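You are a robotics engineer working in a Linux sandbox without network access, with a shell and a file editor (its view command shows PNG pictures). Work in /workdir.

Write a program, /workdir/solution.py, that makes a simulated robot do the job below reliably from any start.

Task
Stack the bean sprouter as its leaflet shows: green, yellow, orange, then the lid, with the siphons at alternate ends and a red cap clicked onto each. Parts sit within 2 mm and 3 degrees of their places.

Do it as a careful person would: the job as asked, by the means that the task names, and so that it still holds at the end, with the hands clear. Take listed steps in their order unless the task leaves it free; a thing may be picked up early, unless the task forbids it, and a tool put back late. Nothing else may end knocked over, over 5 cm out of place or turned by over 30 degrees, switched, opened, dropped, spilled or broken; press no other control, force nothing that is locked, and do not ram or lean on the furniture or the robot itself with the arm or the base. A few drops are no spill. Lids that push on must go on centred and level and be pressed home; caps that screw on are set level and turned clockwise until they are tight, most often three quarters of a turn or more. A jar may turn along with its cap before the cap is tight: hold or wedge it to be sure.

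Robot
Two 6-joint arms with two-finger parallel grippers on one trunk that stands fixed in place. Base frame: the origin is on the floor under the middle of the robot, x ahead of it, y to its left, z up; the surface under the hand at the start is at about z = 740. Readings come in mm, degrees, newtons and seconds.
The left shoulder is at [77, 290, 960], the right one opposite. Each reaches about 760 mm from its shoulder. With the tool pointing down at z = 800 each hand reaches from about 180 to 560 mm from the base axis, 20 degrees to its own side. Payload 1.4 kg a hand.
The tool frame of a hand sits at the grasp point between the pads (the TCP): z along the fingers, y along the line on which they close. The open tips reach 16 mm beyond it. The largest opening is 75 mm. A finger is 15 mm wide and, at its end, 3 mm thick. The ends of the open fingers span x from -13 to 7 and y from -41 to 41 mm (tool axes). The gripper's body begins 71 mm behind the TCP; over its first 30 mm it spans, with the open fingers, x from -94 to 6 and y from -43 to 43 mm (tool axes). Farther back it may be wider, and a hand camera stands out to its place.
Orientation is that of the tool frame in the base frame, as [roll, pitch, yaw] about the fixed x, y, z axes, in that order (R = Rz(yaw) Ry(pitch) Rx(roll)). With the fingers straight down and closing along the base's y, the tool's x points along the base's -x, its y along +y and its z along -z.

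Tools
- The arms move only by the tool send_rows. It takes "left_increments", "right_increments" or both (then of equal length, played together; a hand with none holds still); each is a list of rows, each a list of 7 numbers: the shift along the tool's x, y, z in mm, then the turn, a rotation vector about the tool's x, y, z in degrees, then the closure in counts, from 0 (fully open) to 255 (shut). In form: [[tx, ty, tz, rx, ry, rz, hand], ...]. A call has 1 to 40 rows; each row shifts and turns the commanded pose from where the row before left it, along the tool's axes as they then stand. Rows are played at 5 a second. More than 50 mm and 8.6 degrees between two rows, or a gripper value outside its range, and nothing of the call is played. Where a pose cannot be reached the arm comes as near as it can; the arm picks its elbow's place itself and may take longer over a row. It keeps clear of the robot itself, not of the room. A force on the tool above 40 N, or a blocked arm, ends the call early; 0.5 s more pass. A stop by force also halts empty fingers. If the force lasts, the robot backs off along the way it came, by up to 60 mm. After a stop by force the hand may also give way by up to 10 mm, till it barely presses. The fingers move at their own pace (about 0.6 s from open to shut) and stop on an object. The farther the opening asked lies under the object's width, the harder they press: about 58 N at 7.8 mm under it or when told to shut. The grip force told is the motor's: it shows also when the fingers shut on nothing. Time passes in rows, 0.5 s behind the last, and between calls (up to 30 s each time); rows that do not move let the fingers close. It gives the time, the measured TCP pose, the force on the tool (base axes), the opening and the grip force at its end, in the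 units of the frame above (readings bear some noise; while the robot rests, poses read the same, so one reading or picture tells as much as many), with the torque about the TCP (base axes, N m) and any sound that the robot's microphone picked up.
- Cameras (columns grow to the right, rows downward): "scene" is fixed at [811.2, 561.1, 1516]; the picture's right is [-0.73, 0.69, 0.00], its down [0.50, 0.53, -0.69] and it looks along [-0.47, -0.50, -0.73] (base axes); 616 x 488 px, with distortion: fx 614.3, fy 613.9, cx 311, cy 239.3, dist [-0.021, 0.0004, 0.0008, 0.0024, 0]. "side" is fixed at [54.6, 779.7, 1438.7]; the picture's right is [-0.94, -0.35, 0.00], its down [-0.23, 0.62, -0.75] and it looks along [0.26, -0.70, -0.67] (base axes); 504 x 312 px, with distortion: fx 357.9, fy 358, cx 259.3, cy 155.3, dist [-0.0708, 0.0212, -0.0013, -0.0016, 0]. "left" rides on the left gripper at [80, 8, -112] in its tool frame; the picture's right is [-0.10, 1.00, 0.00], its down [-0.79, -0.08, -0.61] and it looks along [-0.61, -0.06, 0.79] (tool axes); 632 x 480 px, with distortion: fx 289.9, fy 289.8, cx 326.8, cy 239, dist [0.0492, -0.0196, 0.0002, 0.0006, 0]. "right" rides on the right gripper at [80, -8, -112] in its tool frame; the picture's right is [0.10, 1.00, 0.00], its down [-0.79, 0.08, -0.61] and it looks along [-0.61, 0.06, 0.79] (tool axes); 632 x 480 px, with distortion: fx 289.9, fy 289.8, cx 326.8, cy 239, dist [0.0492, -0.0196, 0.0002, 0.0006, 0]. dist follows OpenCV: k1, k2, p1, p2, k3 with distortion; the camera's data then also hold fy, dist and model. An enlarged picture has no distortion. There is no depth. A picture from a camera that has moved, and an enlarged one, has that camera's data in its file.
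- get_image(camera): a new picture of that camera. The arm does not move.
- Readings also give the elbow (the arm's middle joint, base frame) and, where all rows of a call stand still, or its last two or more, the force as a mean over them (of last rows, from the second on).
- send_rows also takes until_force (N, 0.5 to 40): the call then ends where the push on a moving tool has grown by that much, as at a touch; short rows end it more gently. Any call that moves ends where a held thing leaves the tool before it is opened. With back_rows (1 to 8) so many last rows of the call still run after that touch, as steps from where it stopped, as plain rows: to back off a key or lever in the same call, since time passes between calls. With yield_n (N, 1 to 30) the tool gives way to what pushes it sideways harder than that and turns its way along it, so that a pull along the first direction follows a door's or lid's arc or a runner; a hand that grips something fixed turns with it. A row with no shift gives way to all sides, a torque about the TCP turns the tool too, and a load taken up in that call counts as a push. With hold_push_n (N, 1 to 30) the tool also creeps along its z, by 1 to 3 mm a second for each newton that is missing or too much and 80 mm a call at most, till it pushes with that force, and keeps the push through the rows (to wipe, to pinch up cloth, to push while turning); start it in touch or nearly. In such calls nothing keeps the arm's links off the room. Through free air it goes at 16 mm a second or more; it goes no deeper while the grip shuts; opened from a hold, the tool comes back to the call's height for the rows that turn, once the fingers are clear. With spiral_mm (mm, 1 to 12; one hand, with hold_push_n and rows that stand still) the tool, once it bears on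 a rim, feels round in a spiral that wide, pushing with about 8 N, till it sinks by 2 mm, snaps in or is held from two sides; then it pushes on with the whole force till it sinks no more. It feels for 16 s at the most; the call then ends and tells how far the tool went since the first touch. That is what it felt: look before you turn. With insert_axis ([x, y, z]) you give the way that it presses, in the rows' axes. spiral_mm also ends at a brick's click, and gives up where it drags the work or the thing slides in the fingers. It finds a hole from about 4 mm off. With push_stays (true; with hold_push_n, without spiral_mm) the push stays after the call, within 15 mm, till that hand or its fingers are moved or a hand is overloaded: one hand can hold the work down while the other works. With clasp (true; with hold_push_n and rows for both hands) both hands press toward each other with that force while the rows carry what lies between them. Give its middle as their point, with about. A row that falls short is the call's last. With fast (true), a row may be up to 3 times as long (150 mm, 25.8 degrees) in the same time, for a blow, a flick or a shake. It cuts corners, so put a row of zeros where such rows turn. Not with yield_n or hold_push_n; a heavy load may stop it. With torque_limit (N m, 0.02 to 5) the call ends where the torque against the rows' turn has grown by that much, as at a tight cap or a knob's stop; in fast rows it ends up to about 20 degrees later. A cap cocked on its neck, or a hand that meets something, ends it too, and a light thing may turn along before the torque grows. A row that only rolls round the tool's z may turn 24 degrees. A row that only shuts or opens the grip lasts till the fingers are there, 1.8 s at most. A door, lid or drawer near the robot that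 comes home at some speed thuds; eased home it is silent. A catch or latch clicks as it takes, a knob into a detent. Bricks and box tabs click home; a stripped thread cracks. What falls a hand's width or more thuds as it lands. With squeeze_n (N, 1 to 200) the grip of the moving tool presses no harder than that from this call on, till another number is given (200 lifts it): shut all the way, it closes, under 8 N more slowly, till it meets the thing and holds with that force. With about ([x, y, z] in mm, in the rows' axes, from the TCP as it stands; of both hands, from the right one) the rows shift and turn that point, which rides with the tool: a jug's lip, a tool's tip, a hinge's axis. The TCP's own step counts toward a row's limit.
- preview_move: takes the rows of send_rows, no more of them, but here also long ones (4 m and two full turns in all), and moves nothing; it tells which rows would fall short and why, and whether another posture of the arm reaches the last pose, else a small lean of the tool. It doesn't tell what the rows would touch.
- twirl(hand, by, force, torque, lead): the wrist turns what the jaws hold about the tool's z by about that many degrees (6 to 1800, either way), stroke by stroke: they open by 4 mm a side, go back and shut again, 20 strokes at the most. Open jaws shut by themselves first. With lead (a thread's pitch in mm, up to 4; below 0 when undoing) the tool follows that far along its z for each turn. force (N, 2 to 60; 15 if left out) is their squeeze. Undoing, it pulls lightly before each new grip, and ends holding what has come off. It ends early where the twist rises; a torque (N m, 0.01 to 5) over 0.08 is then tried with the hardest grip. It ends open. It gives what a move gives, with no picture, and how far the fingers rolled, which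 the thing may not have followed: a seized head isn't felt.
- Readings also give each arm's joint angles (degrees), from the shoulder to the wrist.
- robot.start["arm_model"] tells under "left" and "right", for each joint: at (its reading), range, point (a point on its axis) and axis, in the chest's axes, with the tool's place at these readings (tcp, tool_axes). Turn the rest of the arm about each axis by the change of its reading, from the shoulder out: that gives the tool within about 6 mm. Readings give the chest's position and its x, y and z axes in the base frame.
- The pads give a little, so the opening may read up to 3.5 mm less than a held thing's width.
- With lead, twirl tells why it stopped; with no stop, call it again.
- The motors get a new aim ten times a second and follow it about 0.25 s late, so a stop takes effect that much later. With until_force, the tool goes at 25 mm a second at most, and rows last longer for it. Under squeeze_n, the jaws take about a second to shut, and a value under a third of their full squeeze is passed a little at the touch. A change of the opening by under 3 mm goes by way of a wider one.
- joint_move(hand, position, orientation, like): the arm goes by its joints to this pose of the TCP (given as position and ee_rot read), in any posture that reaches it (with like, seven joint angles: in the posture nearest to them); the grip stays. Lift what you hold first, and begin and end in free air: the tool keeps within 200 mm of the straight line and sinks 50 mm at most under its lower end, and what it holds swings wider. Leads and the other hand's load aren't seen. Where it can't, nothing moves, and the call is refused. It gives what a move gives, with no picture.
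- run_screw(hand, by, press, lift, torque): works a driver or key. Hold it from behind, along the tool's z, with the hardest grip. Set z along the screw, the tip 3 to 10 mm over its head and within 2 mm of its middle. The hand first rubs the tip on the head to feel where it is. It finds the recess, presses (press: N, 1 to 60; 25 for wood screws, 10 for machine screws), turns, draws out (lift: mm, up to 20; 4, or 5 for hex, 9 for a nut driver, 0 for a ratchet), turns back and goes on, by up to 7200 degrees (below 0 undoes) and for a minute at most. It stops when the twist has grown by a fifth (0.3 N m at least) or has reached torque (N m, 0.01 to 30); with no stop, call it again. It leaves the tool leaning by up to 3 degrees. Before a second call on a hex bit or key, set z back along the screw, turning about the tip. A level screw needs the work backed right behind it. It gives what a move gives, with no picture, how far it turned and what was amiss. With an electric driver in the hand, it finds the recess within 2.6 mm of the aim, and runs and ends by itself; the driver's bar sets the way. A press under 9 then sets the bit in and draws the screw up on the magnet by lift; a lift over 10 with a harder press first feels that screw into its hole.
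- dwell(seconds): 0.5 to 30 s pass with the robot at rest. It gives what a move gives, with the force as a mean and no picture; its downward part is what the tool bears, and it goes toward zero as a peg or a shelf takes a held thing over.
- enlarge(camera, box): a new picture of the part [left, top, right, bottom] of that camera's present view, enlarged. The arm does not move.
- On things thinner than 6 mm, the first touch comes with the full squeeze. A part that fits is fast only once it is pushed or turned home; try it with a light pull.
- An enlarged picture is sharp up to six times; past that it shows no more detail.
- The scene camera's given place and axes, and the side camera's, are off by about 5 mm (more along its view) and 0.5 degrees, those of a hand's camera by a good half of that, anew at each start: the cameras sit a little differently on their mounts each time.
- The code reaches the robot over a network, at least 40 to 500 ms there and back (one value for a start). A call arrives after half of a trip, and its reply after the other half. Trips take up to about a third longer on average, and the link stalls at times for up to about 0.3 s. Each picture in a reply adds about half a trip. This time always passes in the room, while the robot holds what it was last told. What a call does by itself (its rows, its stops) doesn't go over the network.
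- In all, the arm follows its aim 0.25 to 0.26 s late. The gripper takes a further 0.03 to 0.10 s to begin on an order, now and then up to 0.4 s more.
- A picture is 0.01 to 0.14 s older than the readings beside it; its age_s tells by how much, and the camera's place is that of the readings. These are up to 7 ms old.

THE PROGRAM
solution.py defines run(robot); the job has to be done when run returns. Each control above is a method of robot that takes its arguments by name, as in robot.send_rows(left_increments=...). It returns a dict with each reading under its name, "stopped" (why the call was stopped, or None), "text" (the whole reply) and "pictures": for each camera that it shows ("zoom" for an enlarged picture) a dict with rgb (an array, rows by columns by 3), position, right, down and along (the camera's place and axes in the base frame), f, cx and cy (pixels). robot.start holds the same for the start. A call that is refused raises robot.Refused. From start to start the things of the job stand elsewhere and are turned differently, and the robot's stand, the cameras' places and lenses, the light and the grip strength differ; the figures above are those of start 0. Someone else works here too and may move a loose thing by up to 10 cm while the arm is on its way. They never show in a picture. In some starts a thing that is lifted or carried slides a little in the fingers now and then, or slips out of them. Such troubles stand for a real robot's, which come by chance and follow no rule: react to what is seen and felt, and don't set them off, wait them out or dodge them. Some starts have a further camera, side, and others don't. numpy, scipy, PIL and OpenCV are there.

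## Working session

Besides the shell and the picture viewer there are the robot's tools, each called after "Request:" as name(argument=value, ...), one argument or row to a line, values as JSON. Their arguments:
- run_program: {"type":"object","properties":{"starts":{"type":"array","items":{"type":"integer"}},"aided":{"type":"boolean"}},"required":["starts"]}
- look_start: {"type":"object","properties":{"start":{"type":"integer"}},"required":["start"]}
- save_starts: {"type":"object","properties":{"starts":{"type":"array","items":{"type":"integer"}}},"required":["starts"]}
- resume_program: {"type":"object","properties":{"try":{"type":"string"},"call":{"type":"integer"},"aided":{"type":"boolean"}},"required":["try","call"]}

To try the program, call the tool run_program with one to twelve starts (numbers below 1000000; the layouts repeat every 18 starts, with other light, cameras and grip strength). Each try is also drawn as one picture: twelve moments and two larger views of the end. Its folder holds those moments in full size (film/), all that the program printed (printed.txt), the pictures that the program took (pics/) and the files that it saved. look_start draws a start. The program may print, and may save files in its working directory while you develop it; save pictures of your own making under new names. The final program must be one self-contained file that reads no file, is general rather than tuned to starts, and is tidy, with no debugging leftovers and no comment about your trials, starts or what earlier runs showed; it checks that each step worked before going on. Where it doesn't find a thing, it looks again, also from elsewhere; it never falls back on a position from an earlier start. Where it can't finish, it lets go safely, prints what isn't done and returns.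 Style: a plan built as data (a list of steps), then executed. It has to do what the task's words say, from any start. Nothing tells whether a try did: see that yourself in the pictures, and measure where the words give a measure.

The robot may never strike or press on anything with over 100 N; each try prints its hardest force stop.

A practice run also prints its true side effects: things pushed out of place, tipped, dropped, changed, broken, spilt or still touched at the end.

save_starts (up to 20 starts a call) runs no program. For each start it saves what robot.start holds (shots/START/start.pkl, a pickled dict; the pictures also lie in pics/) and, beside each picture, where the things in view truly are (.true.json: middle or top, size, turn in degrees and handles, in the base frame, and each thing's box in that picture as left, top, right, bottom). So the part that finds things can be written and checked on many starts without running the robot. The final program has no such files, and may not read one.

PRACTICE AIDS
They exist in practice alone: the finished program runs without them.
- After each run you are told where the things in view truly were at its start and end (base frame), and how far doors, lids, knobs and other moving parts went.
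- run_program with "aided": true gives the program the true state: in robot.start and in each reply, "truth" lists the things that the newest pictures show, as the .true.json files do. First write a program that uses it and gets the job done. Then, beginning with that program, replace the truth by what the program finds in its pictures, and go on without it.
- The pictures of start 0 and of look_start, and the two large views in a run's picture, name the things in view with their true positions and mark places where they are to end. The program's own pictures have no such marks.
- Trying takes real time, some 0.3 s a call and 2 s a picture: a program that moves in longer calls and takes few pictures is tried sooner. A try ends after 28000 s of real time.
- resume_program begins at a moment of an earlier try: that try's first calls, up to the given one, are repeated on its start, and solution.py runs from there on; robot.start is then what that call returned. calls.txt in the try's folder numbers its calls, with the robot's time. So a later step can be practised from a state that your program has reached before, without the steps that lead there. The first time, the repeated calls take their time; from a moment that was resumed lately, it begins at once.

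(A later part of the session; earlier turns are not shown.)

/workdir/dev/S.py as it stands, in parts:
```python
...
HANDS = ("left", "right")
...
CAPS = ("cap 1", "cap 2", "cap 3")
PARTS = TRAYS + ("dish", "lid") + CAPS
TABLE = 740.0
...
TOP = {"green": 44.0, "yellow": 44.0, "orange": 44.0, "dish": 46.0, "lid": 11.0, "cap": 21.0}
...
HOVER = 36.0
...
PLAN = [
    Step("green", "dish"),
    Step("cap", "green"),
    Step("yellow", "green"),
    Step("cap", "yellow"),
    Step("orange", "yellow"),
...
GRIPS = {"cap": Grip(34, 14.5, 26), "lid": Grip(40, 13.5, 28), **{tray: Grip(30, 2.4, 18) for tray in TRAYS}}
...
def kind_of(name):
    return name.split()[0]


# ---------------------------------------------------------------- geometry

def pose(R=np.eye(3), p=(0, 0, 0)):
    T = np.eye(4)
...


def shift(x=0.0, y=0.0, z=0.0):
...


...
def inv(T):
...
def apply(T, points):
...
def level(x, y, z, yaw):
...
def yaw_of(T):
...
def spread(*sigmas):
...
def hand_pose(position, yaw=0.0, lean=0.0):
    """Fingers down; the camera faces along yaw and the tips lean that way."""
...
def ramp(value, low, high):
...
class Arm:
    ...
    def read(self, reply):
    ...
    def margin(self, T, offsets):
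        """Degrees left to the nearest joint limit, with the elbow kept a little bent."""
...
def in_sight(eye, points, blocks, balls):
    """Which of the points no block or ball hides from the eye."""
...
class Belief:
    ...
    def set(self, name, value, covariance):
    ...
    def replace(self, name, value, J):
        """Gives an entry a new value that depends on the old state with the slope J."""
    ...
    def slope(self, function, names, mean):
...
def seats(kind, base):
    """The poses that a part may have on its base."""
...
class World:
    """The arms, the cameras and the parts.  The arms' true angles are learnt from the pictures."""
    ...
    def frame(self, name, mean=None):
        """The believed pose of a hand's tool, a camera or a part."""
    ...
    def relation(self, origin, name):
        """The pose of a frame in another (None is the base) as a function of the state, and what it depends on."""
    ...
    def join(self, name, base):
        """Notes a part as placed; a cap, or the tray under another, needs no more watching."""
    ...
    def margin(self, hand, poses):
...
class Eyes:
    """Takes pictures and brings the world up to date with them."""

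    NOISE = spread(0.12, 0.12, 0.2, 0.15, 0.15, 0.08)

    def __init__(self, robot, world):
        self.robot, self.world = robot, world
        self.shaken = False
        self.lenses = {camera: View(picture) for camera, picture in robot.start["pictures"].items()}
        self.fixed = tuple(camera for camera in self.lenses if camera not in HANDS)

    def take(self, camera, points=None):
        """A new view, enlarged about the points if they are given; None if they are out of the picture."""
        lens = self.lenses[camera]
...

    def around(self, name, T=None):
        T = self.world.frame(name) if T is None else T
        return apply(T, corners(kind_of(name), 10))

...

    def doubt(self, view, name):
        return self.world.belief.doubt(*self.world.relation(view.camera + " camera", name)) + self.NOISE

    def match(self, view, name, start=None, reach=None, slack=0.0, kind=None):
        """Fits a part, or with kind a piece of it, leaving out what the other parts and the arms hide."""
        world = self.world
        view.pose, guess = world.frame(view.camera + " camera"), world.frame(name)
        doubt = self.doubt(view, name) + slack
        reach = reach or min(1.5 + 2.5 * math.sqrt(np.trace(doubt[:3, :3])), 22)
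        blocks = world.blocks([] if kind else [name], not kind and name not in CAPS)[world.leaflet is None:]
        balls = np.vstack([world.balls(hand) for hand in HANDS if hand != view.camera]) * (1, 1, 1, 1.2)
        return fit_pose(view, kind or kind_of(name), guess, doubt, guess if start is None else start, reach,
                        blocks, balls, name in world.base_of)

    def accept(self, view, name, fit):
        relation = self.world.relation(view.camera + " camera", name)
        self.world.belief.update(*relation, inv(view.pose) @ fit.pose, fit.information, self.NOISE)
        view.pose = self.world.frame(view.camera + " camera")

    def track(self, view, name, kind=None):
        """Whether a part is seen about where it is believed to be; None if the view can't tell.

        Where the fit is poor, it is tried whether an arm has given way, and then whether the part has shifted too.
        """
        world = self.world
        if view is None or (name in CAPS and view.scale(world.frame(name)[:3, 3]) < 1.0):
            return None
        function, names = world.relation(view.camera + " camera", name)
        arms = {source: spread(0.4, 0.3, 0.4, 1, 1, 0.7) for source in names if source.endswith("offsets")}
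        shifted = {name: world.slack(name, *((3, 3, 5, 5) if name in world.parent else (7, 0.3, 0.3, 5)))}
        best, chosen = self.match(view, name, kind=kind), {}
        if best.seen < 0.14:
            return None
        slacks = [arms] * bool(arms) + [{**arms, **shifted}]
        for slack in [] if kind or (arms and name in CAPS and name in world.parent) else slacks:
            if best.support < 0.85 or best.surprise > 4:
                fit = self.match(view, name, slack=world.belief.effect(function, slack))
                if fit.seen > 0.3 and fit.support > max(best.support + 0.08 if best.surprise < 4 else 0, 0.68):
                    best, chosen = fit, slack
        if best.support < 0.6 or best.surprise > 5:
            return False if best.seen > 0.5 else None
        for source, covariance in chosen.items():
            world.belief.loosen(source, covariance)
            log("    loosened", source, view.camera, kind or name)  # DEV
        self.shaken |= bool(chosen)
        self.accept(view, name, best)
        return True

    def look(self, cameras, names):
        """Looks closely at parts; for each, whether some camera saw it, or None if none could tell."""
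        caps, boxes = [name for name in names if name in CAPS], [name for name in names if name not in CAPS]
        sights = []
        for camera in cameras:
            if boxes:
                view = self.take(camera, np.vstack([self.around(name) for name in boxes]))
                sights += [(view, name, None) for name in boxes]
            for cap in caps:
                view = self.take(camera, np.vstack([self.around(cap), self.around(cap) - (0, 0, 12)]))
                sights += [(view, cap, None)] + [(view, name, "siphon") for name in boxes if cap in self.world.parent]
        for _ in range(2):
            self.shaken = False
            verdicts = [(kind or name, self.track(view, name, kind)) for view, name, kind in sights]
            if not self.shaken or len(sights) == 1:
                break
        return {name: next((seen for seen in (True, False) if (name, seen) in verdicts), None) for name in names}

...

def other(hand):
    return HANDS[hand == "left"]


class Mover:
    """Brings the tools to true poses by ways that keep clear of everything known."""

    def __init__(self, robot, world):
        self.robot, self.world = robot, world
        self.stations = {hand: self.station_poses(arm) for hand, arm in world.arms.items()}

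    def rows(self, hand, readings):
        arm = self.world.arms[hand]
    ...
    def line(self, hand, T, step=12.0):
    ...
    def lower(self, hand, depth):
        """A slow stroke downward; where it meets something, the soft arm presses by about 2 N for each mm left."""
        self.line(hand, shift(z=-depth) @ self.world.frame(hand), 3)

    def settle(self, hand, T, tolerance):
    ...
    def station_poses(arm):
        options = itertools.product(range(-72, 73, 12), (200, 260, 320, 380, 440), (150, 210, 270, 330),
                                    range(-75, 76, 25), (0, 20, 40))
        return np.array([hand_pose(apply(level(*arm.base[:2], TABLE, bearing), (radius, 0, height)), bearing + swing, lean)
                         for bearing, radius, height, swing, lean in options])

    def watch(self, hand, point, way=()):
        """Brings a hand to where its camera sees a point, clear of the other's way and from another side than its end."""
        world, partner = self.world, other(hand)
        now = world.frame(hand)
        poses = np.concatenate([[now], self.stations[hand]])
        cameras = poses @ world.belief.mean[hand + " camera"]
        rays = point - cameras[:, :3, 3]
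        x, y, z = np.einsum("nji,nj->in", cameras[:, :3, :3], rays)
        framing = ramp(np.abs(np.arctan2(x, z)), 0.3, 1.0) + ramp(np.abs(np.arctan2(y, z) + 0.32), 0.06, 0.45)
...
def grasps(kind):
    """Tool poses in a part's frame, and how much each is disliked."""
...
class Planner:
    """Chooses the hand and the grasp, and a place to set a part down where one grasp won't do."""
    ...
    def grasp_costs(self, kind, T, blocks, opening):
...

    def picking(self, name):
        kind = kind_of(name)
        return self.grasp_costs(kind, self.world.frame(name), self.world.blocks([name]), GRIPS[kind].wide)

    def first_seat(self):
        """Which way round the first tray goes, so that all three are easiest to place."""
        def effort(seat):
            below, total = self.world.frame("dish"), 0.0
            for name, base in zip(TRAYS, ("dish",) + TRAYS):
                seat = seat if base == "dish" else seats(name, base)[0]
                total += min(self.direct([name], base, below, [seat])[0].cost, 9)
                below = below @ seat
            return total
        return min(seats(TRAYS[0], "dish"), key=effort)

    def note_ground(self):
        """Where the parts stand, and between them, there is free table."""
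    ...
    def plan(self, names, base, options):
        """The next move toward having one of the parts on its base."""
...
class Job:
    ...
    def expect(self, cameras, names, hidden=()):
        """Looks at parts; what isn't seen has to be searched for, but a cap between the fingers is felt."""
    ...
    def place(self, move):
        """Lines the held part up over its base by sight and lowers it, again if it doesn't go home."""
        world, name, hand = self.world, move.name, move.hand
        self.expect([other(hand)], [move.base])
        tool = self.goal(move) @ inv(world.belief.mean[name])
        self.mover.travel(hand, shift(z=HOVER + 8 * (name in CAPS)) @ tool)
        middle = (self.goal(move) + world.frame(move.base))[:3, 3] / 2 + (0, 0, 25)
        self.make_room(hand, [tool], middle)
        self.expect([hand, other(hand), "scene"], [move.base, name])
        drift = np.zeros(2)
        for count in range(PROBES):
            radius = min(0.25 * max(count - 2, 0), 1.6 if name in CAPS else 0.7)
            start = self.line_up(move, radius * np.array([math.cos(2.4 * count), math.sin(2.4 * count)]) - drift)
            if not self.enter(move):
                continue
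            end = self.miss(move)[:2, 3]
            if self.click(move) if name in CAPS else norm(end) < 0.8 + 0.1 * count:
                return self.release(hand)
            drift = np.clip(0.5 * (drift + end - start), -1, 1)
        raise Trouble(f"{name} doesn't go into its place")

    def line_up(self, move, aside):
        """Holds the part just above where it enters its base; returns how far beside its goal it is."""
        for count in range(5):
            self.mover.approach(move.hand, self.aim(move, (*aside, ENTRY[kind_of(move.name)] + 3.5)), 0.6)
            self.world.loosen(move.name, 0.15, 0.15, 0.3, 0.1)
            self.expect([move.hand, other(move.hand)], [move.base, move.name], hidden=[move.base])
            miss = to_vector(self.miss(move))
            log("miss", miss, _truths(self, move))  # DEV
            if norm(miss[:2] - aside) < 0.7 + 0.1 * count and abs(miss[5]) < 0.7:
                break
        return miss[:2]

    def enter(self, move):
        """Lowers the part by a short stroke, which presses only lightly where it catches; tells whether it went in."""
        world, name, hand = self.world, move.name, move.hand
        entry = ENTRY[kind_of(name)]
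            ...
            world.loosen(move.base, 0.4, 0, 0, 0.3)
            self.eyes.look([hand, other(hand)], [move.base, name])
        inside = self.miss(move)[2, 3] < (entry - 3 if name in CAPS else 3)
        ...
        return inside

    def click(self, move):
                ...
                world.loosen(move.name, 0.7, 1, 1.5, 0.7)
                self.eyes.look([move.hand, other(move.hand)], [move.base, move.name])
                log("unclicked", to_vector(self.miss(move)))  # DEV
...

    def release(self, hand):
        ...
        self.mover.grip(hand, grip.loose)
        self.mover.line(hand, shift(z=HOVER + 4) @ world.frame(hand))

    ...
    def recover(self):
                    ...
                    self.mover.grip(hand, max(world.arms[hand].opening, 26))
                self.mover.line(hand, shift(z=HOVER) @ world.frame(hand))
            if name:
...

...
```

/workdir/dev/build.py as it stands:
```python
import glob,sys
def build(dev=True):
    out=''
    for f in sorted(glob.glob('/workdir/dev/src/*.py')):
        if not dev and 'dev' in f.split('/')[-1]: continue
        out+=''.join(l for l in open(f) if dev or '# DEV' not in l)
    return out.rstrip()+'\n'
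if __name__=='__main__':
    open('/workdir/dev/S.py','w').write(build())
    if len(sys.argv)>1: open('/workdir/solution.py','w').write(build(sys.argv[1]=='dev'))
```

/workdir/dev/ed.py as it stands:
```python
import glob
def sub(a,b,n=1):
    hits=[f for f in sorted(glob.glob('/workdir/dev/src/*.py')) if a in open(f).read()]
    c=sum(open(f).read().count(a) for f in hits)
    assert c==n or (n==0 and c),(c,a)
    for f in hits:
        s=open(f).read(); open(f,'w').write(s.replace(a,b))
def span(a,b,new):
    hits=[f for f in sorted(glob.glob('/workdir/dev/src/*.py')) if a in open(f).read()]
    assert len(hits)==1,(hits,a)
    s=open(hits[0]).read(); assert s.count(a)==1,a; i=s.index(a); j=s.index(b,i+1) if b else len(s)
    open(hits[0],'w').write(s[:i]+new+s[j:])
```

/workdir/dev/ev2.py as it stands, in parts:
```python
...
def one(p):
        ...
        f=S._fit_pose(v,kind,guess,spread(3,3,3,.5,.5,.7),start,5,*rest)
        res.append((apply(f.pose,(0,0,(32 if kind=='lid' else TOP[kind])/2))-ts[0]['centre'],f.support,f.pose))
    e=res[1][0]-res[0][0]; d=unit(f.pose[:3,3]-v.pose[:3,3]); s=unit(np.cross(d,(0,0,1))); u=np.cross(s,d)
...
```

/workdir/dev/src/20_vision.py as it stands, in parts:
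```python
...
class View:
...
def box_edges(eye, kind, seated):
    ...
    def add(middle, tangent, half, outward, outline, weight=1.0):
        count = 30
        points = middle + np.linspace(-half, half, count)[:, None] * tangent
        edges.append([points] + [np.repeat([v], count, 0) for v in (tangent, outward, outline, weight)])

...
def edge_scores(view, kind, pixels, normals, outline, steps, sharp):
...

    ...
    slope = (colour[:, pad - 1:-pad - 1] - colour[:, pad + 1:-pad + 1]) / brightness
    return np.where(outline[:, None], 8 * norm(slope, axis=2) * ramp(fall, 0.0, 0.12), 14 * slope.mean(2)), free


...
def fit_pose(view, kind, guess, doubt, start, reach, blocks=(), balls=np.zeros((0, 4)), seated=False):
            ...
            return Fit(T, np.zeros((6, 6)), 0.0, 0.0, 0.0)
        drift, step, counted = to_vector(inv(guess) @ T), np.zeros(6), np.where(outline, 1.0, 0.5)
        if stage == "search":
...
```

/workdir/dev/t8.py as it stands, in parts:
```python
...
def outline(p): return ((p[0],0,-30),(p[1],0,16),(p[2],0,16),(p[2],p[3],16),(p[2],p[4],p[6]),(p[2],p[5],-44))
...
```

View /workdir/pics/a.png

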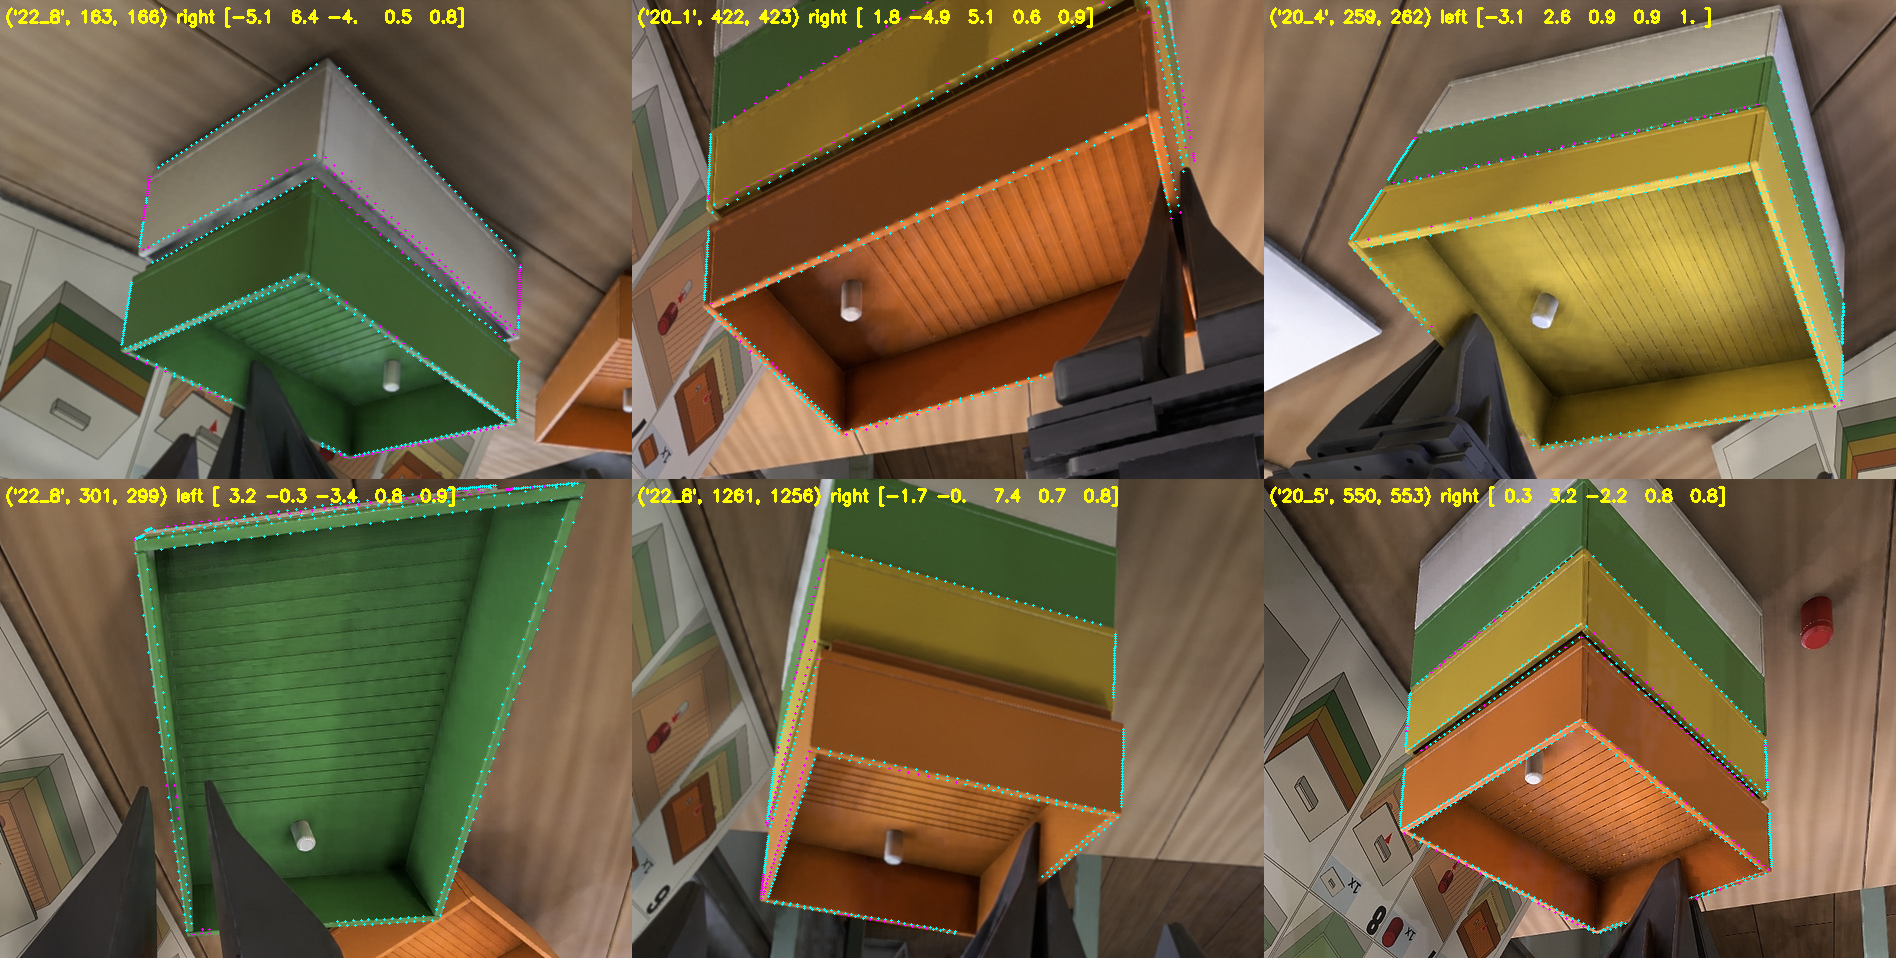

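```bash
cd /workdir/dev && python3 - <<'EOF'
import re
s=open('ev2.py').read()
s=s.replace("res.append((apply(f.pose,(0,0,(32 if kind=='lid' else TOP[kind])/2))-ts[0]['centre'],f.support,f.pose))","res.append((apply(f.pose,(0,0,(32 if kind=='lid' else TOP[kind])/2))-ts[0]['centre'],f.support,f.pose))")
open('ev2.py','w').write(s)
from ed import *
sub("""    return np.where(outline[:, None], 8 * norm(slope, axis=2) * ramp(fall, 0.0, 0.12), 14 * slope.mean(2)), free""",
"""    return np.where(outline[:, None], np.maximum(8 * norm(slope, axis=2) * ramp(fall, 0.0, 0.12), 5 * slope.mean(2)), 14 * slope.mean(2)), free""")
EOF
./e2; python3 - <<'EOF'
from ed import *
sub("""np.maximum(8 * norm(slope, axis=2) * ramp(fall, 0.0, 0.12), 5 * slope.mean(2))""","8 * norm(slope, axis=2) * ramp(fall, 0.0, 0.12)")
sub("np.where(outline, 1.0, 0.5)","weights * np.where(outline, 1.0, 0.7)")
EOF
echo; ./e2;  python3 - <<'EOF'
from ed import *
sub("""8 * norm(slope, axis=2) * ramp(fall, 0.0, 0.12)""","np.maximum(8 * norm(slope, axis=2) * ramp(fall, 0.0, 0.12), 5 * slope.mean(2))")
EOF
echo; ./e2
```

```text
hand up 130 mean [ 0.04  0.75 -1.27] rms [0.82 1.21 1.89] max [5.05 6.35 6.04] sup [0.85 0.82] [0.65 0.69]
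hand in 84 mean [-0.02  0.53 -0.41] rms [0.96 1.14 2.02] max [3.18 4.67 7.45] sup [0.87 0.91] [0.72 0.77]
scene in 15 mean [ 0.12  0.47 -0.79] rms [0.41 0.65 1.47] max [0.81 1.36 3.83] sup [0.85 0.95] [0.71 0.88]
side up 4 mean [ 0.34  0.57 -4.45] rms [0.37 0.8  4.47] max [0.49 1.19 4.72] sup [0.95 0.92] [0.92 0.86]
side in 20 mean [-0.14  0.36 -0.91] rms [0.56 0.56 1.87] max [1.06 1.11 3.56] sup [0.88 0.89] [0.72 0.68]

hand up 130 mean [-0.19  0.69 -0.82] rms [0.99 1.21 2.09] max [5.11 6.4  5.82] sup [0.82 0.81] [0.63 0.63]
hand in 84 mean [-0.03  0.49 -0.24] rms [0.93 1.13 2.03] max [3.13 4.67 7.42] sup [0.87 0.89] [0.7  0.74]
scene in 15 mean [ 0.15  0.47 -0.59] rms [0.43 0.68 1.55] max [0.81 1.55 3.77] sup [0.83 0.94] [0.69 0.86]
side up 4 mean [ 0.34  0.57 -4.45] rms [0.37 0.8  4.46] max [0.49 1.2  4.75] sup [0.91 0.91] [0.84 0.86]
side in 20 mean [-0.15  0.35 -0.77] rms [0.57 0.57 1.84] max [1.08 1.11 3.59] sup [0.87 0.89] [0.7  0.71]

hand up 130 mean [ 0.01  0.71 -1.23] rms [0.83 1.22 1.86] max [5.09 6.4  6.  ] sup [0.83 0.83] [0.63 0.66]
hand in 84 mean [-0.01  0.53 -0.35] rms [0.95 1.13 1.93] max [3.13 4.67 7.42] sup [0.87 0.9 ] [0.67 0.77]
scene in 15 mean [ 0.11  0.24 -0.46] rms [0.42 0.62 1.56] max [0.8  1.36 3.77] sup [0.82 0.95] [0.66 0.88]
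side up 4 mean [ 0.34  0.57 -4.44] rms [0.37 0.8  4.46] max [0.49 1.2  4.74] sup [0.94 0.91] [0.9  0.86]
side in 20 mean [-0.14  0.31 -0.72] rms [0.57 0.59 1.95] max [1.04 1.11 3.45] sup [0.87 0.89] [0.72 0.71]
```

```bash
cd /workdir/dev && python3 - <<'EOF'
from ed import *
sub("""np.maximum(8 * norm(slope, axis=2) * ramp(fall, 0.0, 0.12), 5 * slope.mean(2))""","8 * norm(slope, axis=2) * ramp(fall, 0.0, 0.12)")
sub("weights * np.where(outline, 1.0, 0.7)","np.where(outline, 1.0, 0.5)")
sub("""        count = 30
        points = middle + np.linspace(-half, half, count)[:, None] * tangent
        edges.append([points] + [np.repeat([v], count, 0) for v in""","""        points = middle + np.linspace(-half, half, 30)[:, None] * tangent
        edges.append([points] + [np.repeat([v], len(points), 0) for v in""")
sub("""    NOISE = spread(0.12, 0.12, 0.2, 0.15, 0.15, 0.08)

""","")
span("    def doubt(self, view, name):","    def match(","""    def noise(self, view, name):
        \"\"\"What even a good fit is off by; a picture tells least about the distance.\"\"\"
        depth = 0.005 * apply(inv(self.world.frame(name)), view.pose[:3, 3])
        return spread(0.12, 0.12, 0.2, 0.15, 0.15, 0.08) + np.pad(np.outer(depth, depth), (0, 3))

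    def doubt(self, view, name):
        return self.world.belief.doubt(*self.world.relation(view.camera + " camera", name)) + self.noise(view, name)

""")
sub("fit.information, self.NOISE)","fit.information, self.noise(view, name))")
sub("def track(self, view, name, kind=None):","def track(self, view, name, kind=None, strict=False):")
sub("Where the fit is poor, it is tried whether an arm has given way, and then whether the part has shifted too.","Where the fit is poor, it is tried, unless strict, whether an arm has given way or the part has shifted.")
sub("for slack in [] if kind or (arms","for slack in [] if strict or kind or (arms")
sub("best.support + 0.08 if","best.support + 0.1 if")
sub("""        for _ in range(2):
            self.shaken = False
            verdicts = [(kind or name, self.track(view, name, kind)) for view, name, kind in sights]
            if not self.shaken or len(sights) == 1:
                break
""","""        self.shaken = False
        verdicts = [(kind or name, self.track(view, name, kind)) for view, name, kind in sights]
        if self.shaken and len(sights) > 1:
            verdicts = [(kind or name, self.track(view, name, kind, strict=True)) for view, name, kind in sights]
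""")
sub("""    def around(self, name, T=None):""","""    def all_cameras(self, hand):
        return (hand, other(hand)) + self.fixed

    def around(self, name, T=None):""")
sub("""def other(hand):
    return HANDS[hand == "left"]


class Mover""","class Mover")
sub("""    return name.split()[0]
""","""    return name.split()[0]


def other(hand):
    return HANDS[hand == "left"]
""")
sub("""self.expect([hand, other(hand), "scene"], [move.base, name])""","self.expect(self.eyes.all_cameras(hand), [move.base, name])")
sub("self.expect([move.hand, other(move.hand)], [move.base, move.name], hidden","self.expect(self.eyes.all_cameras(move.hand), [move.base, move.name], hidden")
sub("self.eyes.look([hand, other(hand)], [move.base, name])","self.eyes.look(self.eyes.all_cameras(hand), [move.base, name])")
sub("self.eyes.look([move.hand, other(move.hand)], [move.base, move.name])","self.eyes.look(self.eyes.all_cameras(move.hand), [move.base, move.name])")
# unwinding
sub("""        self.stations = {hand""","""        self.lowered = 0.0
        self.stations = {hand""")
sub("""        self.line(hand, shift(z=-depth) @ self.world.frame(hand), 3)
""","""        self.lowered += depth
        self.line(hand, shift(z=-depth) @ self.world.frame(hand), 3)

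    def rise(self, hand, least=0.0):
        \"\"\"Takes back the strokes downward, and so their pressure.\"\"\"
        height, self.lowered = max(self.lowered, least), 0.0
        self.line(hand, shift(z=height) @ self.world.frame(hand), 8)
""")
sub("""            start = self.line_up(move, radius""","""            self.mover.rise(hand)
            start = self.line_up(move, radius""")
sub("self.mover.line(hand, shift(z=HOVER + 4) @ world.frame(hand))","self.mover.rise(hand, HOVER + 8)")
sub("self.mover.line(hand, shift(z=HOVER) @ world.frame(hand))","self.mover.rise(hand, HOVER)")
span("        options = itertools.product(range(-72, 73, 12)","    def watch(","""        options = itertools.product(range(-72, 73, 12), range(200, 621, 60), (150, 210, 270, 330),
                                    range(-75, 76, 25), (0, 15, 30, 45))
        poses = np.array([hand_pose(apply(level(*arm.base[:2], TABLE, bearing), (radius, 0, height)), bearing + swing, lean)
                          for bearing, radius, height, swing, lean in options])
        return poses[arm.margin(poses, 0) > 3]

""")
span("    def picking(self, name):","    def first_seat","""    def picking(self, name):
        \"\"\"What each grasp costs where the part is now; the hand's camera should see the part on the way in.\"\"\"
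        kind, T, blocks = kind_of(name), self.world.frame(name), self.world.blocks([name])
        cameras = (T @ self.grasps[kind][0] @ self.world.belief.mean["left camera"])[:, :3, 3]
        seen = in_sight(T[:3, 3] + (0, 0, 8), cameras, blocks, np.zeros((0, 4)))
        return self.grasp_costs(kind, T, blocks, GRIPS[kind].wide) + 4 * ~seen

""")
EOF
cd .. && python3 dev/build.py dev
```

```text
(no output)
```

Request:
run_program(
  starts=[8,11,6,12],
  aided=true,
)

```text
start 8: the program ran to its end; ended at 587 s after 469 calls; force stops 0; side effects: none; picture: runs/023_start8/film.png
truly, at the start (base frame, mm): sprouter drip dish middle [449.0, 173.0, 763.0], turned -104.0 degrees; green seed tray middle [214.0, 423.0, 762.0], turned 79.0 degrees; yellow seed tray middle [435.0, -130.0, 762.0], turned -147.0 degrees; orange seed tray middle [414.0, 382.0, 762.0], turned 32.0 degrees; sprouter lid middle [230.0, -25.0, 756.0], turned 100.0 degrees; siphon cap middle [238.0, 224.0, 750.0], turned -39.0 degrees; siphon cap middle [233.0, 124.0, 750.0], turned 172.0 degrees; siphon cap middle [227.0, 179.0, 750.0], turned -49.0 degrees; cone disc middle [304.0, -325.0, 771.0], turned -90.0 degrees; red sealing ring middle [404.0, -320.0, 761.0], turned -90.0 degrees; cone disc middle [214.0, -325.0, 771.0], turned -90.0 degrees; cone disc middle [304.0, -420.0, 771.0], turned -90.0 degrees; sprouter leaflet middle [648.0, 178.0, 873.0], turned -89.0 degrees; drum hood middle [404.0, -420.0, 777.0], turned -90.0 degrees; drying board middle [314.0, -420.0, 760.0], turned -90.0 degrees; cone disc middle [214.0, -420.0, 771.0], turned -90.0 degrees
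truly, at the end (base frame, mm): sprouter drip dish middle [449.0, 173.0, 763.0], turned -104.0 degrees; green seed tray middle [449.0, 172.0, 800.0], turned 77.0 degrees; yellow seed tray middle [449.0, 172.0, 836.0], turned -103.0 degrees; orange seed tray middle [450.0, 172.0, 872.0], turned 77.0 degrees; sprouter lid middle [450.0, 172.0, 902.0], turned -103.0 degrees; siphon cap middle [459.0, 213.0, 801.0], turned -7.0 degrees; siphon cap middle [459.0, 213.0, 873.0], turned 129.0 degrees; siphon cap middle [440.0, 131.0, 837.0], turned 103.0 degrees; sprouter leaflet middle [648.0, 178.0, 873.0], turned -89.0 degrees
The sprouter is stacked.

start 11: the program ran to its end; ended at 753 s after 682 calls; force stops 0; side effects: none; picture: runs/023_start11/film.png
truly, at the start (base frame, mm): sprouter drip dish middle [549.0, 211.0, 763.0], turned 63.0 degrees; green seed tray middle [419.0, 474.0, 762.0], turned 15.0 degrees; yellow seed tray middle [614.0, -81.0, 762.0], turned -161.0 degrees; orange seed tray middle [661.0, 430.0, 762.0], turned -179.0 degrees; sprouter lid middle [423.0, -85.0, 756.0], turned -118.0 degrees; siphon cap middle [395.0, 242.0, 750.0], turned 94.0 degrees; siphon cap middle [469.0, 69.0, 750.0], turned -60.0 degrees; siphon cap middle [430.0, 164.0, 750.0], turned -159.0 degrees; cone disc middle [414.0, -275.0, 771.0], turned -90.0 degrees; cone disc middle [504.0, -275.0, 771.0], turned -90.0 degrees; cone disc middle [414.0, -370.0, 771.0], turned -90.0 degrees; cone disc middle [504.0, -370.0, 771.0], turned -90.0 degrees; red sealing ring middle [604.0, -270.0, 761.0], turned -90.0 degrees
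truly, at the end (base frame, mm): sprouter drip dish middle [549.0, 211.0, 763.0], turned 63.0 degrees; green seed tray middle [549.0, 211.0, 800.0], turned 63.0 degrees; yellow seed tray middle [550.0, 210.0, 836.0], turned -117.0 degrees; orange seed tray middle [549.0, 210.0, 872.0], turned 63.0 degrees; sprouter lid middle [423.0, -85.0, 756.0], turned -118.0 degrees; siphon cap middle [568.0, 248.0, 801.0], turned -68.0 degrees; siphon cap middle [568.0, 247.0, 873.0], turned -90.0 degrees; siphon cap middle [531.0, 173.0, 837.0], turned 54.0 degrees; sprouter leaflet middle [826.0, 116.0, 873.0], turned -92.0 degrees; cone disc middle [504.0, -275.0, 771.0], turned -90.0 degrees; red sealing ring middle [604.0, -270.0, 761.0], turned -90.0 degrees
green onto dish: green not seen where expected
lid onto orange: no grasp brings lid nearer to its place
lid onto orange: no grasp brings lid nearer to its place
lid onto orange: no grasp brings lid nearer to its place
lid onto orange: no grasp brings lid nearer to its place
lid onto orange: no grasp brings lid nearer to its place
lid onto orange: no grasp brings lid nearer to its place
lid onto orange: no grasp brings lid nearer to its place
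lid onto orange: no grasp brings lid nearer to its place
lid onto orange: no grasp brings lid nearer to its place
lid onto orange: no grasp brings lid nearer to its place
lid onto orange: no grasp brings lid nearer to its place
lid onto orange: no grasp brings lid nearer to its place
lid onto orange: no grasp brings lid nearer to its place
lid onto orange: no grasp brings lid nearer to its place
Giving up: too many attempts
Not done: lid onto orange

start 6: the program ran to its end; ended at 545 s after 510 calls; force stops 0; side effects: none; picture: runs/023_start6/film.png
truly, at the start (base frame, mm): sprouter drip dish middle [533.0, 99.0, 763.0], turned -159.0 degrees; green seed tray middle [382.0, 299.0, 762.0], turned 79.0 degrees; yellow seed tray middle [572.0, -232.0, 762.0], turned 26.0 degrees; orange seed tray middle [608.0, 293.0, 762.0], turned -17.0 degrees; sprouter lid middle [383.0, -233.0, 756.0], turned 82.0 degrees; siphon cap middle [416.0, 16.0, 750.0], turned -111.0 degrees; siphon cap middle [459.0, -65.0, 750.0], turned 95.0 degrees; siphon cap middle [506.0, -59.0, 750.0], turned -46.0 degrees; cone disc middle [364.0, -425.0, 771.0], turned -90.0 degrees; cone disc middle [454.0, -425.0, 771.0], turned -90.0 degrees; cone disc middle [364.0, -520.0, 771.0], turned -90.0 degrees; red sealing ring middle [554.0, -420.0, 761.0], turned -90.0 degrees
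truly, at the end (base frame, mm): sprouter drip dish middle [533.0, 99.0, 763.0], turned -159.0 degrees; green seed tray middle [534.0, 99.0, 800.0], turned 21.0 degrees; yellow seed tray middle [535.0, 99.0, 836.0], turned -158.0 degrees; orange seed tray middle [534.0, 98.0, 872.0], turned 22.0 degrees; sprouter lid middle [535.0, 97.0, 902.0], turned -158.0 degrees; siphon cap middle [573.0, 114.0, 801.0], turned -45.0 degrees; siphon cap middle [495.0, 83.0, 837.0], turned 131.0 degrees; siphon cap middle [573.0, 113.0, 873.0], turned -54.0 degrees; sprouter leaflet middle [775.0, -13.0, 873.0], turned -89.0 degrees; cone disc middle [454.0, -425.0, 771.0], turned -90.0 degrees; red sealing ring middle [554.0, -420.0, 761.0], turned -90.0 degrees; cone disc middle [364.0, -425.0, 771.0], turned -90.0 degrees
green onto dish: green has left the fingers
lid onto orange: lid not seen where expected
The sprouter is stacked.

start 12: the program ran to its end; ended at 380 s after 372 calls; force stops 0; side effects: none; picture: runs/023_start12/film.png
truly, at the start (base frame, mm): sprouter drip dish middle [515.0, 235.0, 763.0], turned -93.0 degrees; green seed tray middle [323.0, 369.0, 762.0], turned 48.0 degrees; yellow seed tray middle [535.0, -12.0, 762.0], turned 83.0 degrees; orange seed tray middle [515.0, 413.0, 762.0], turned 98.0 degrees; sprouter lid middle [350.0, -135.0, 756.0], turned 117.0 degrees; siphon cap middle [417.0, 247.0, 750.0], turned -96.0 degrees; siphon cap middle [529.0, 128.0, 750.0], turned -67.0 degrees; siphon cap middle [286.0, 122.0, 750.0], turned 157.0 degrees; cone disc middle [314.0, -325.0, 771.0], turned -90.0 degrees; cone disc middle [404.0, -325.0, 771.0], turned -90.0 degrees; red sealing ring middle [504.0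, -320.0, 761.0], turned -90.0 degrees; cone disc middle [314.0, -420.0, 771.0], turned -90.0 degrees; cone disc middle [404.0, -420.0, 771.0], turned -90.0 degrees; drying board middle [414.0, -420.0, 760.0], turned -90.0 degrees
truly, at the end (base frame, mm): sprouter drip dish middle [514.0, 235.0, 763.0], turned -93.0 degrees; green seed tray middle [514.0, 236.0, 800.0], turned -93.0 degrees; yellow seed tray middle [515.0, 235.0, 836.0], turned 87.0 degrees; orange seed tray middle [516.0, 235.0, 872.0], turned -93.0 degrees; sprouter lid middle [350.0, -135.0, 756.0], turned 117.0 degrees; siphon cap middle [517.0, 277.0, 837.0], turned -84.0 degrees; siphon cap middle [529.0, 128.0, 750.0], turned -67.0 degrees; siphon cap middle [512.0, 194.0, 801.0], turned -101.0 degrees; sprouter leaflet middle [748.0, 178.0, 873.0], turned -83.0 degrees
cap onto orange: no grasp brings cap 3 nearer to its place
cap onto orange: no grasp brings cap 3 nearer to its place
cap onto orange: no grasp brings cap 3 nearer to its place
cap onto orange: no grasp brings cap 3 nearer to its place
cap onto orange: no grasp brings cap 3 nearer to its place
cap onto orange: no grasp brings cap 3 nearer to its place
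cap onto orange: no grasp brings cap 3 nearer to its place
cap onto orange: no grasp brings cap 3 nearer to its place
cap onto orange: no grasp brings cap 3 nearer to its place
cap onto orange: no grasp brings cap 3 nearer to its place
cap onto orange: no grasp brings cap 3 nearer to its place
cap onto orange: no grasp brings cap 3 nearer to its place
cap onto orange: no grasp brings cap 3 nearer to its place
cap onto orange: no grasp brings cap 3 nearer to its place
Giving up: too many attempts
Not done: cap onto orange
Not done: lid onto orange
```

```bash
cd /workdir; W=300 dev/sm 23_8 23_11 23_6 23_12 | grep -v "no grasp"; dev/lg 23_6 | grep sits; dev/lg 23_11 | grep MOVE | tail -3; dev/lg 23_12 | grep -E "MOVE|leafl"; cat dev/t9.py | head -60
```

```text
== 23_8
38 MOVE green left cost 0.7 lean 0 (0.1 0.6) E[-0.1 -0.8 1.3] (-0.3 1) E[-0.4 0.5 1.3] S[0.8 1.3 0.2] S[0.7 0.1 0.1] 
102 MOVE cap 3 left cost 1.4 lean 0 (0 -0.2) E[-0.2 -0.2 8.7] 
148 MOVE yellow left cost 1.4 lean 10 (0 0.7) E[-0.1 0.3 0.7] S[0.8 0.5 0.3] S[0.8 0 0.1] 
191 MOVE cap 2 left cost 1.4 lean 0 (-0.6 0.1) E[-0.2 0.4 7.6] 
240 MOVE orange left cost 0.7 lean 0 (-0.1 0.1) E[-0.7 -1.4 0] (-0.8 0.3) (0.1 1) E[0.1 0 0.3] S[0.5 0.6 0.2] S[0.5 0.1 0.2] 
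301 MOVE cap 1 left cost 1.7 lean 0 (0.7 -0.7) (-0.2 -0.7) E[0.2 -0.1 8.3] 
364 MOVE lid left cost 2 lean 10 (-0.4 -2.7) (-0.2 0.6) E[-0.3 2.4 5.8] (0.8 -0.4) (0.9 -1.3) (0.2 1.1) (0.4 -1) (0.3 1.4) E[0.9 2.9 8.4] (1.7 0.3) (0.5 0) E[-0.2 0.5 0.8] S[0.4 0.9 0.3] S[0.7 0.1 0.2] 
469 PRINT The sprouter is stacked. 

== 23_11
98 MOVE green left cost 1 lean 0 
106 PRINT green onto dish: green not seen where expected 
110 MOVE green left cost 1 lean 0 (-0.6 1) (-0.2 0.2) E[-0.4 -0.5 1.3] S[0.5 1.1 0.2] S[0.5 0.1 0.1] 
154 MOVE cap 2 left cost 2.4 lean 10 (0.5 0.4) E[0.6 0.7 6.7] 
197 MOVE yellow right cost 6.6 lean 30 
226 MOVE yellow left cost 1.2 lean 10 (1.2 0.2) (0.3 -0.2) E[0 0.1 0.9] S[0.1 0.9 0.3] S[0.5 0.1 0.1] 
274 MOVE cap 1 left cost 2.6 lean 10 (1.5 0.8) (-0.3 0.4) E[-0.2 -0.1 7.3] 
334 MOVE orange left cost 6.6 lean 30 
370 MOVE orange left cost 1.4 lean 10 (-0.7 -0.2) (0.2 -0.7) E[0.1 0 -0.2] S[0.4 0.6 1] S[0.5 0 0.1] 
428 MOVE cap 3 left cost 3.2 lean 20 (0.3 -1.6) (-0.2 0) E[0.5 1.7 11.7] (-0.3 -1.2) (0.2 0) E[0.6 1.4 11.7] (-0.2 -1.4) (0.1 0.5) E[0.5 1.5 11.4] (0 -0.4) E[0.1 -0.6 12.8] (-0.9 0.1) E[-0.1 1 12.7] (0.4 -1) E[1.7 -0.4 14.5] (-0.2 0.3) (-0.4 1.4) E[0.1 0.9 7.7] 
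678 PRINT Giving up: too many attempts 
682 PRINT Not done: lid onto orange 

== 23_6
20 MOVE green left cost 1 lean 10 
32 PRINT green onto dish: green has left the fingers 
40 MOVE green left cost 1.4 lean 10 (-1.1 -0.2) (-0.5 -0.4) E[0 0 0.9] S[0.2 0.6 0.2] S[0.2 0 0.1] 
98 MOVE cap 1 left cost 3.3 lean 20 (-0.2 0.1) E[-0.1 0.1 7.8] 
145 MOVE yellow right cost 4.9 lean 10 
171 MOVE yellow left cost 1.6 lean 10 (0.1 0.2) E[-0.7 -0.1 0.9] S[0.7 0.3 0.3] S[0.8 0 0.1] 
216 MOVE cap 2 left cost 3.1 lean 20 (0.2 -0.4) E[-0.5 -0.8 8.3] 
266 MOVE orange left cost 2.7 lean 20 (-9.2 8.2) (8.9 -8.1) (-0.2 -1) (0.8 0.8) (-0.4 -0.7) E[-0.3 0 0.7] S[0.8 0.6 0.2] S[0.6 0.1 0.1] 
338 MOVE cap 3 left cost 4.3 lean 30 (0.2 -1) (-0.2 0.8) (-0.2 0.2) E[0 0.3 9.9] 
420 MOVE lid right cost 5.6 lean 0 
429 PRINT lid onto orange: lid not seen where expected 
433 MOVE lid right cost 5.6 lean 0 
461 MOVE lid left cost 2.9 lean 30 (1.8 0.7) (0 0.7) E[0.1 0.6 1] S[0.9 0.8 0.2] S[0.4 0 0] 
510 PRINT The sprouter is stacked. 

== 23_12
20 MOVE green left cost 0.7 lean 0 (1.4 -0.9) (-0.7 -0.7) (1.1 -0.1) (0.7 0.3) E[-0.2 0.9 1.1] (0.8 -0.9) (0.8 -0.5) E[-0.3 0.9 1.4] (0.4 -1.4) E[-0.4 0 1.5] S[0.5 1.3 0.4] S[0.5 0.2 0.1] 
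114 MOVE cap 1 left cost 1.5 lean 0 (-1.6 -0.1) (-0.1 0.2) E[0.1 -0.5 8.6] 
169 MOVE yellow left cost 1.1 lean 10 (-0.7 0.2) (-0.1 0.1) E[0.7 -0.4 0.4] (0.1 -0.1) E[0 -0.8 0] S[0.9 0.2 0.2] S[0.9 0 0.2] 
235 MOVE cap 2 left cost 4.6 lean 10 (0.4 -0.4) E[-0.4 0 8.3] 
282 MOVE orange left cost 1.5 lean 0 (0.1 0.4) E[0.2 0.7 0.4] S[0.8 0.4 0.4] S[0.6 0.1 0.1] 
370 PRINT Giving up: too many attempts 
372 PRINT Not done: cap onto orange 
372 PRINT Not done: lid onto orange 

91 sits green [0.2 0.6 0.2] [0.1 0] true [533 99 800] 21 tilt 0 err [8.3 0.7 0.7] true [533 99 763] -159 tilt 0 err [8.2 0.8 0]
91 sits green [0.2 0 0.1] [0.1 0] true [533 99 800] 21 tilt 0 err [8.3 0.8 0.1] true [533 99 763] -159 tilt 0 err [8.2 0.8 0]
213 sits yellow [0.7 0.3 0.3] [0.4 0.5] true [535 99 836] -159 tilt 0 err [9.4 -1.9 0.2] true [534 99 800] 21 tilt 0 err [10.1 -2.4 -0.1]
213 sits yellow [0.8 0 0.1] [0.3 0.6] true [535 99 836] -159 tilt 0 err [9.3 -1.8 -0.1] true [534 99 800] 21 tilt 0 err [10.1 -2.4 -0.1]
335 sits orange [0.8 0.6 0.2] [-0.7 -0.6] true [534 99 872] 22 tilt 0 err [8.5 -3.3 0.6] true [534 99 836] -158 tilt 0 err [9.2 -2.8 0]
335 sits orange [0.6 0.1 0.1] [-0.7 -0.3] true [534 99 872] 22 tilt 0 err [8.5 -3.1 0.1] true [534 99 836] -158 tilt 0 err [9.2 -2.8 0]
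508 sits lid [0.9 0.8 0.2] [0 -0.9] true [535 97 902] -158 tilt 0 err [8.4 -2.9 0.9] true [534 98 872] 22 tilt 0 err [9.4 -3 0.1]
508 sits lid [0.4 0 0] [0.1 -0.4] true [535 97 902] -158 tilt 0 err [8.3 -2.7 0.3] true [534 98 872] 22 tilt 0 err [9.2 -3.3 0.2]
334 MOVE orange left cost 6.6 base None grasp [27.3 53.5 35.2] lean 30 q [-7 69 45 36 87 -5] [-18 18 137 17 61 -74] to [400.8 348.8 740] off [1.2 -0.6 0.4 -3.2 1.7 1.1]
370 MOVE orange left cost 1.4 base yellow grasp [0.1 53.5 37.1] lean 10 q [6 34 113 39 98 -52] [18 40 74 64 100 -99] to [560.9 205.2 850.3] off [1.1 -0.9 0.2 -2.5 1.7 0.9
428 MOVE cap 3 left cost 3.2 base orange grasp [-4.1 0 22] lean 20 q [31 50 83 29 100 29] [5 52 51 58 83 -20] to [579.9 242.9 862.3] off [1.1 -0.6 0.4 -3.1 1.2 0.7]
11 leaflet scene 0.85 [648.2 168.9]
20 MOVE green left cost 0.7 base dish grasp [-1.5 -53.5 37] lean 0 q [-11 30 117 33 90 37] [15 38 92 50 90 -78] to [512.4 234.8 778] off [-0.2 0.1 -0.2 1.4 0.1 0.4]
114 MOVE cap 1 left cost 1.5 base green grasp [-1.3 0.8 23] lean 0 q [38 30 121 29 90 8] [8 50 71 59 90 80] to [505 194.8 789.6] off [-0.4 0.2 -0.5 2.4 0 0.2]
169 MOVE yellow left cost 1.1 base green grasp [2.9 53.5 36.6] lean 10 q [37 68 45 62 81 -59] [10 32 92 54 80 -83] to [506.4 236.6 814] off [-0.5 0.1 -0.2 2.3 0.1 0.4]
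235 MOVE cap 2 left cost 4.6 base yellow grasp [0 0.1 23.1] lean 10 q [20 33 120 26 100 -100] [12 41 80 57 100 -96] to [509 278.3 826.3] off [-0.4 -0.2 0.2 2 0.3 0.4]
282 MOVE orange left cost 1.5 base yellow grasp [-1.5 -53.5 37] lean 0 q [-18 71 39 70 90 80] [15 32 85 63 90 -78] to [506.5 236.2 850.1] off [-0.2 -0.3 0.4 1.8 -0.2 0.4]
from util import *
import S
# rectify the facing side planes, with z ticks
def rim_only(kind,eye,f=S.box_edges):
    e=f(kind,eye); e[4]=e[4]*np.where(e[0][:,2]<TOP[kind]-.5,0.01,1); return e
S.box_edges=rim_only
ims=[]
for n in (10,33,4,6,30,16,37):
    v,args,f0,tr=loadfit(9,n); f=fit_pose(v,*args); T=f.pose; eye=apply(inv(T),v.pose[:3,3])
    ns=np.array([[1.,0,0],[0,1,0],[-1,0,0],[0,-1,0]]); i=np.argmax(ns@eye); nn=ns[i]; al=ns[(i+1)%4]
    u,z=np.meshgrid(np.arange(-10,10,.1),np.arange(55,-10,-.1))
    P=nn*HALF[i%2]+u[...,None]*al+z[...,None]*[0,0,1]
    im=cv2.remap(v.rgb,v.project(apply(T,P)).astype(np.float32),None,cv2.INTER_CUBIC).clip(0,255).astype(np.uint8)
    for zz in (0,2,4,6,8,10,TOP[args[0]]): cv2.line(im,(0,int((55-zz)*10)),(30,int((55-zz)*10)),(0,0,255))
    cv2.putText(im,f'{args[0]} {(eye@nn-HALF[i%2])/eye[2]:.2f}',(5,22),0,.7,(0,0,255),2); ims.append(im)
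mont(ims,7)
```

```bash
cd /workdir && cat > dev/pl.py <<'EOF'
# offline planning through the whole job
from util import *
from multiprocessing import Pool
def setup(s,seed=0):
    st,th=start(s); w=World(st); rng=np.random.default_rng(seed)
    for k,v in th.items():
        if k=='cap':
            for n,T in zip(CAPS,v): w.belief.set(n,T,0.0); w.known.add(n)
        elif k=='leaflet': w.leaflet=level(v[0,3],v[1,3],TABLE,yaw_of(v)+90)@shift(-98,0,0)
        else: w.belief.set(k,v,0.0); w.known.add(k)
    if seed:
        for h in HANDS: w.belief.mean[h+' offsets']=rng.normal(size=6)*(1,.7,.7,2.5,1.5,1.5)
    p=Planner(w); p.note_ground(); return st,w,p
def sim(a):
    s,seed=a; st,w,p=setup(s,seed); out=f'{s}/{seed}:'; t0=time.time()
    if w.known!=set(PARTS): return out+' missing'
    for step in PLAN:
        names=[n for n in PARTS if kind_of(n)==step.part and n not in w.base_of]
        for k in range(4):
            try: m=p.plan(names,step.base,[p.first_seat()] if step.base=='dish' else seats(step.part,step.base))
            except Trouble as e: return out+f' FAIL {step.part}'
            out+=f' {m.name[0]}{m.hand[0].upper()}{m.cost:.1f}'+('' if m.base else '>')
            w.belief.mean[m.name]=w.frame(m.base)@m.seat if m.base else m.seat
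            if m.base: w.join(m.name,m.base); break
        else: return out+' LOOP'
    return out+f' {time.time()-t0:.0f}s'
if __name__=='__main__':
    seeds=[int(a) for a in sys.argv[1:]]
    with Pool(2) as P:
        for r in P.imap(sim,[(s,k) for s in range(18) for k in seeds]): print(r)
EOF
export OMP_NUM_THREADS=1 OPENBLAS_NUM_THREADS=1; time python3 dev/pl.py 0; cd dev; python3 - <<'EOF'
from pl import *
st,w,p=setup(11); print(w.arms['left'].limits, w.arms['left'].links, w.arms['left'].wrist, w.leaflet[:3,3])
EOF
dev=/workdir/dev; $dev/lg 23_11 | grep leaflet | tail -2
```

```text
0/0: gL0.7 cL1.5 yR1.1 cL1.5 oL2.1 cL2.2 lL1.8 1s
1/0: gL1.1 cR2.9 yR1.1 cR1.8 oL2.2 cR3.1 lR1.6 1s
2/0: gL1.4 cL1.9 yR6.9 cL4.3 oL2.9 cL5.1 lR5.6> lL2.8 1s
3/0: gL0.6 cL1.5 yL1.4 cL1.4 oL2.3 cL2.3 lL1.8 1s
4/0: gL0.7 cL1.5 yR2.5 cL1.7 oL1.0 cL2.5 lR2.9 1s
5/0: gL1.0 cL1.4 yL1.7 cL1.5 oL1.5 cL3.1 lL1.3 1s
6/0: gL1.0 cL3.0 yR4.6> yL1.3 cL3.0 oL2.7 cL4.3 lR5.5> lL2.8 3s
7/0: gL2.3 cR1.6 yR1.4 cR3.0 oL3.5 cR2.5 lR2.6 1s
8/0: gL0.7 cL1.4 yL1.2 cL1.4 oL0.7 cL1.6 lL1.8 1s
9/0: gL0.6 cL1.3 yL0.9 cL1.4 oL1.0 cL3.3 lL1.0 1s
10/0: gL0.7 cL1.5 yR1.2 cL2.5 oL1.5 FAIL cap
11/0: gL1.1 cL1.7 yR8.1> yL3.3 cL2.4 oL4.1 cL3.0 FAIL lid
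12/0: gL0.7 cL1.5 yL1.5 cL3.9 oL2.5 FAIL cap
13/0: gL0.6 cL1.3 yL5.8 cL1.7 oL2.8 cL2.9 lL1.2 1s
14/0: gL0.7 cL1.5 yR1.9 cL1.6 oL1.8 cL1.6 lL1.8 1s
15/0: gL0.7 cL1.5 yR2.2 cL2.5 oL1.1 cL1.9 lR2.7 1s
16/0: gL0.6 cL1.5 yL1.0 cL3.1 oL0.8 FAIL cap
17/0: gL0.7 cL1.6 yR1.8 cR3.4 oL1.1 cR7.6 lR1.7 2s
154 leaflet scene 0.53 [726 -164.3]
195 leaflet left 0.82 [746.2 54.2]
real	0m14.315s
user	0m25.907s
sys	0m0.113s
Traceback (most recent call last):
  File "<stdin>", line 2, in <module>
TypeError: 'NoneType' object is not subscriptable
```

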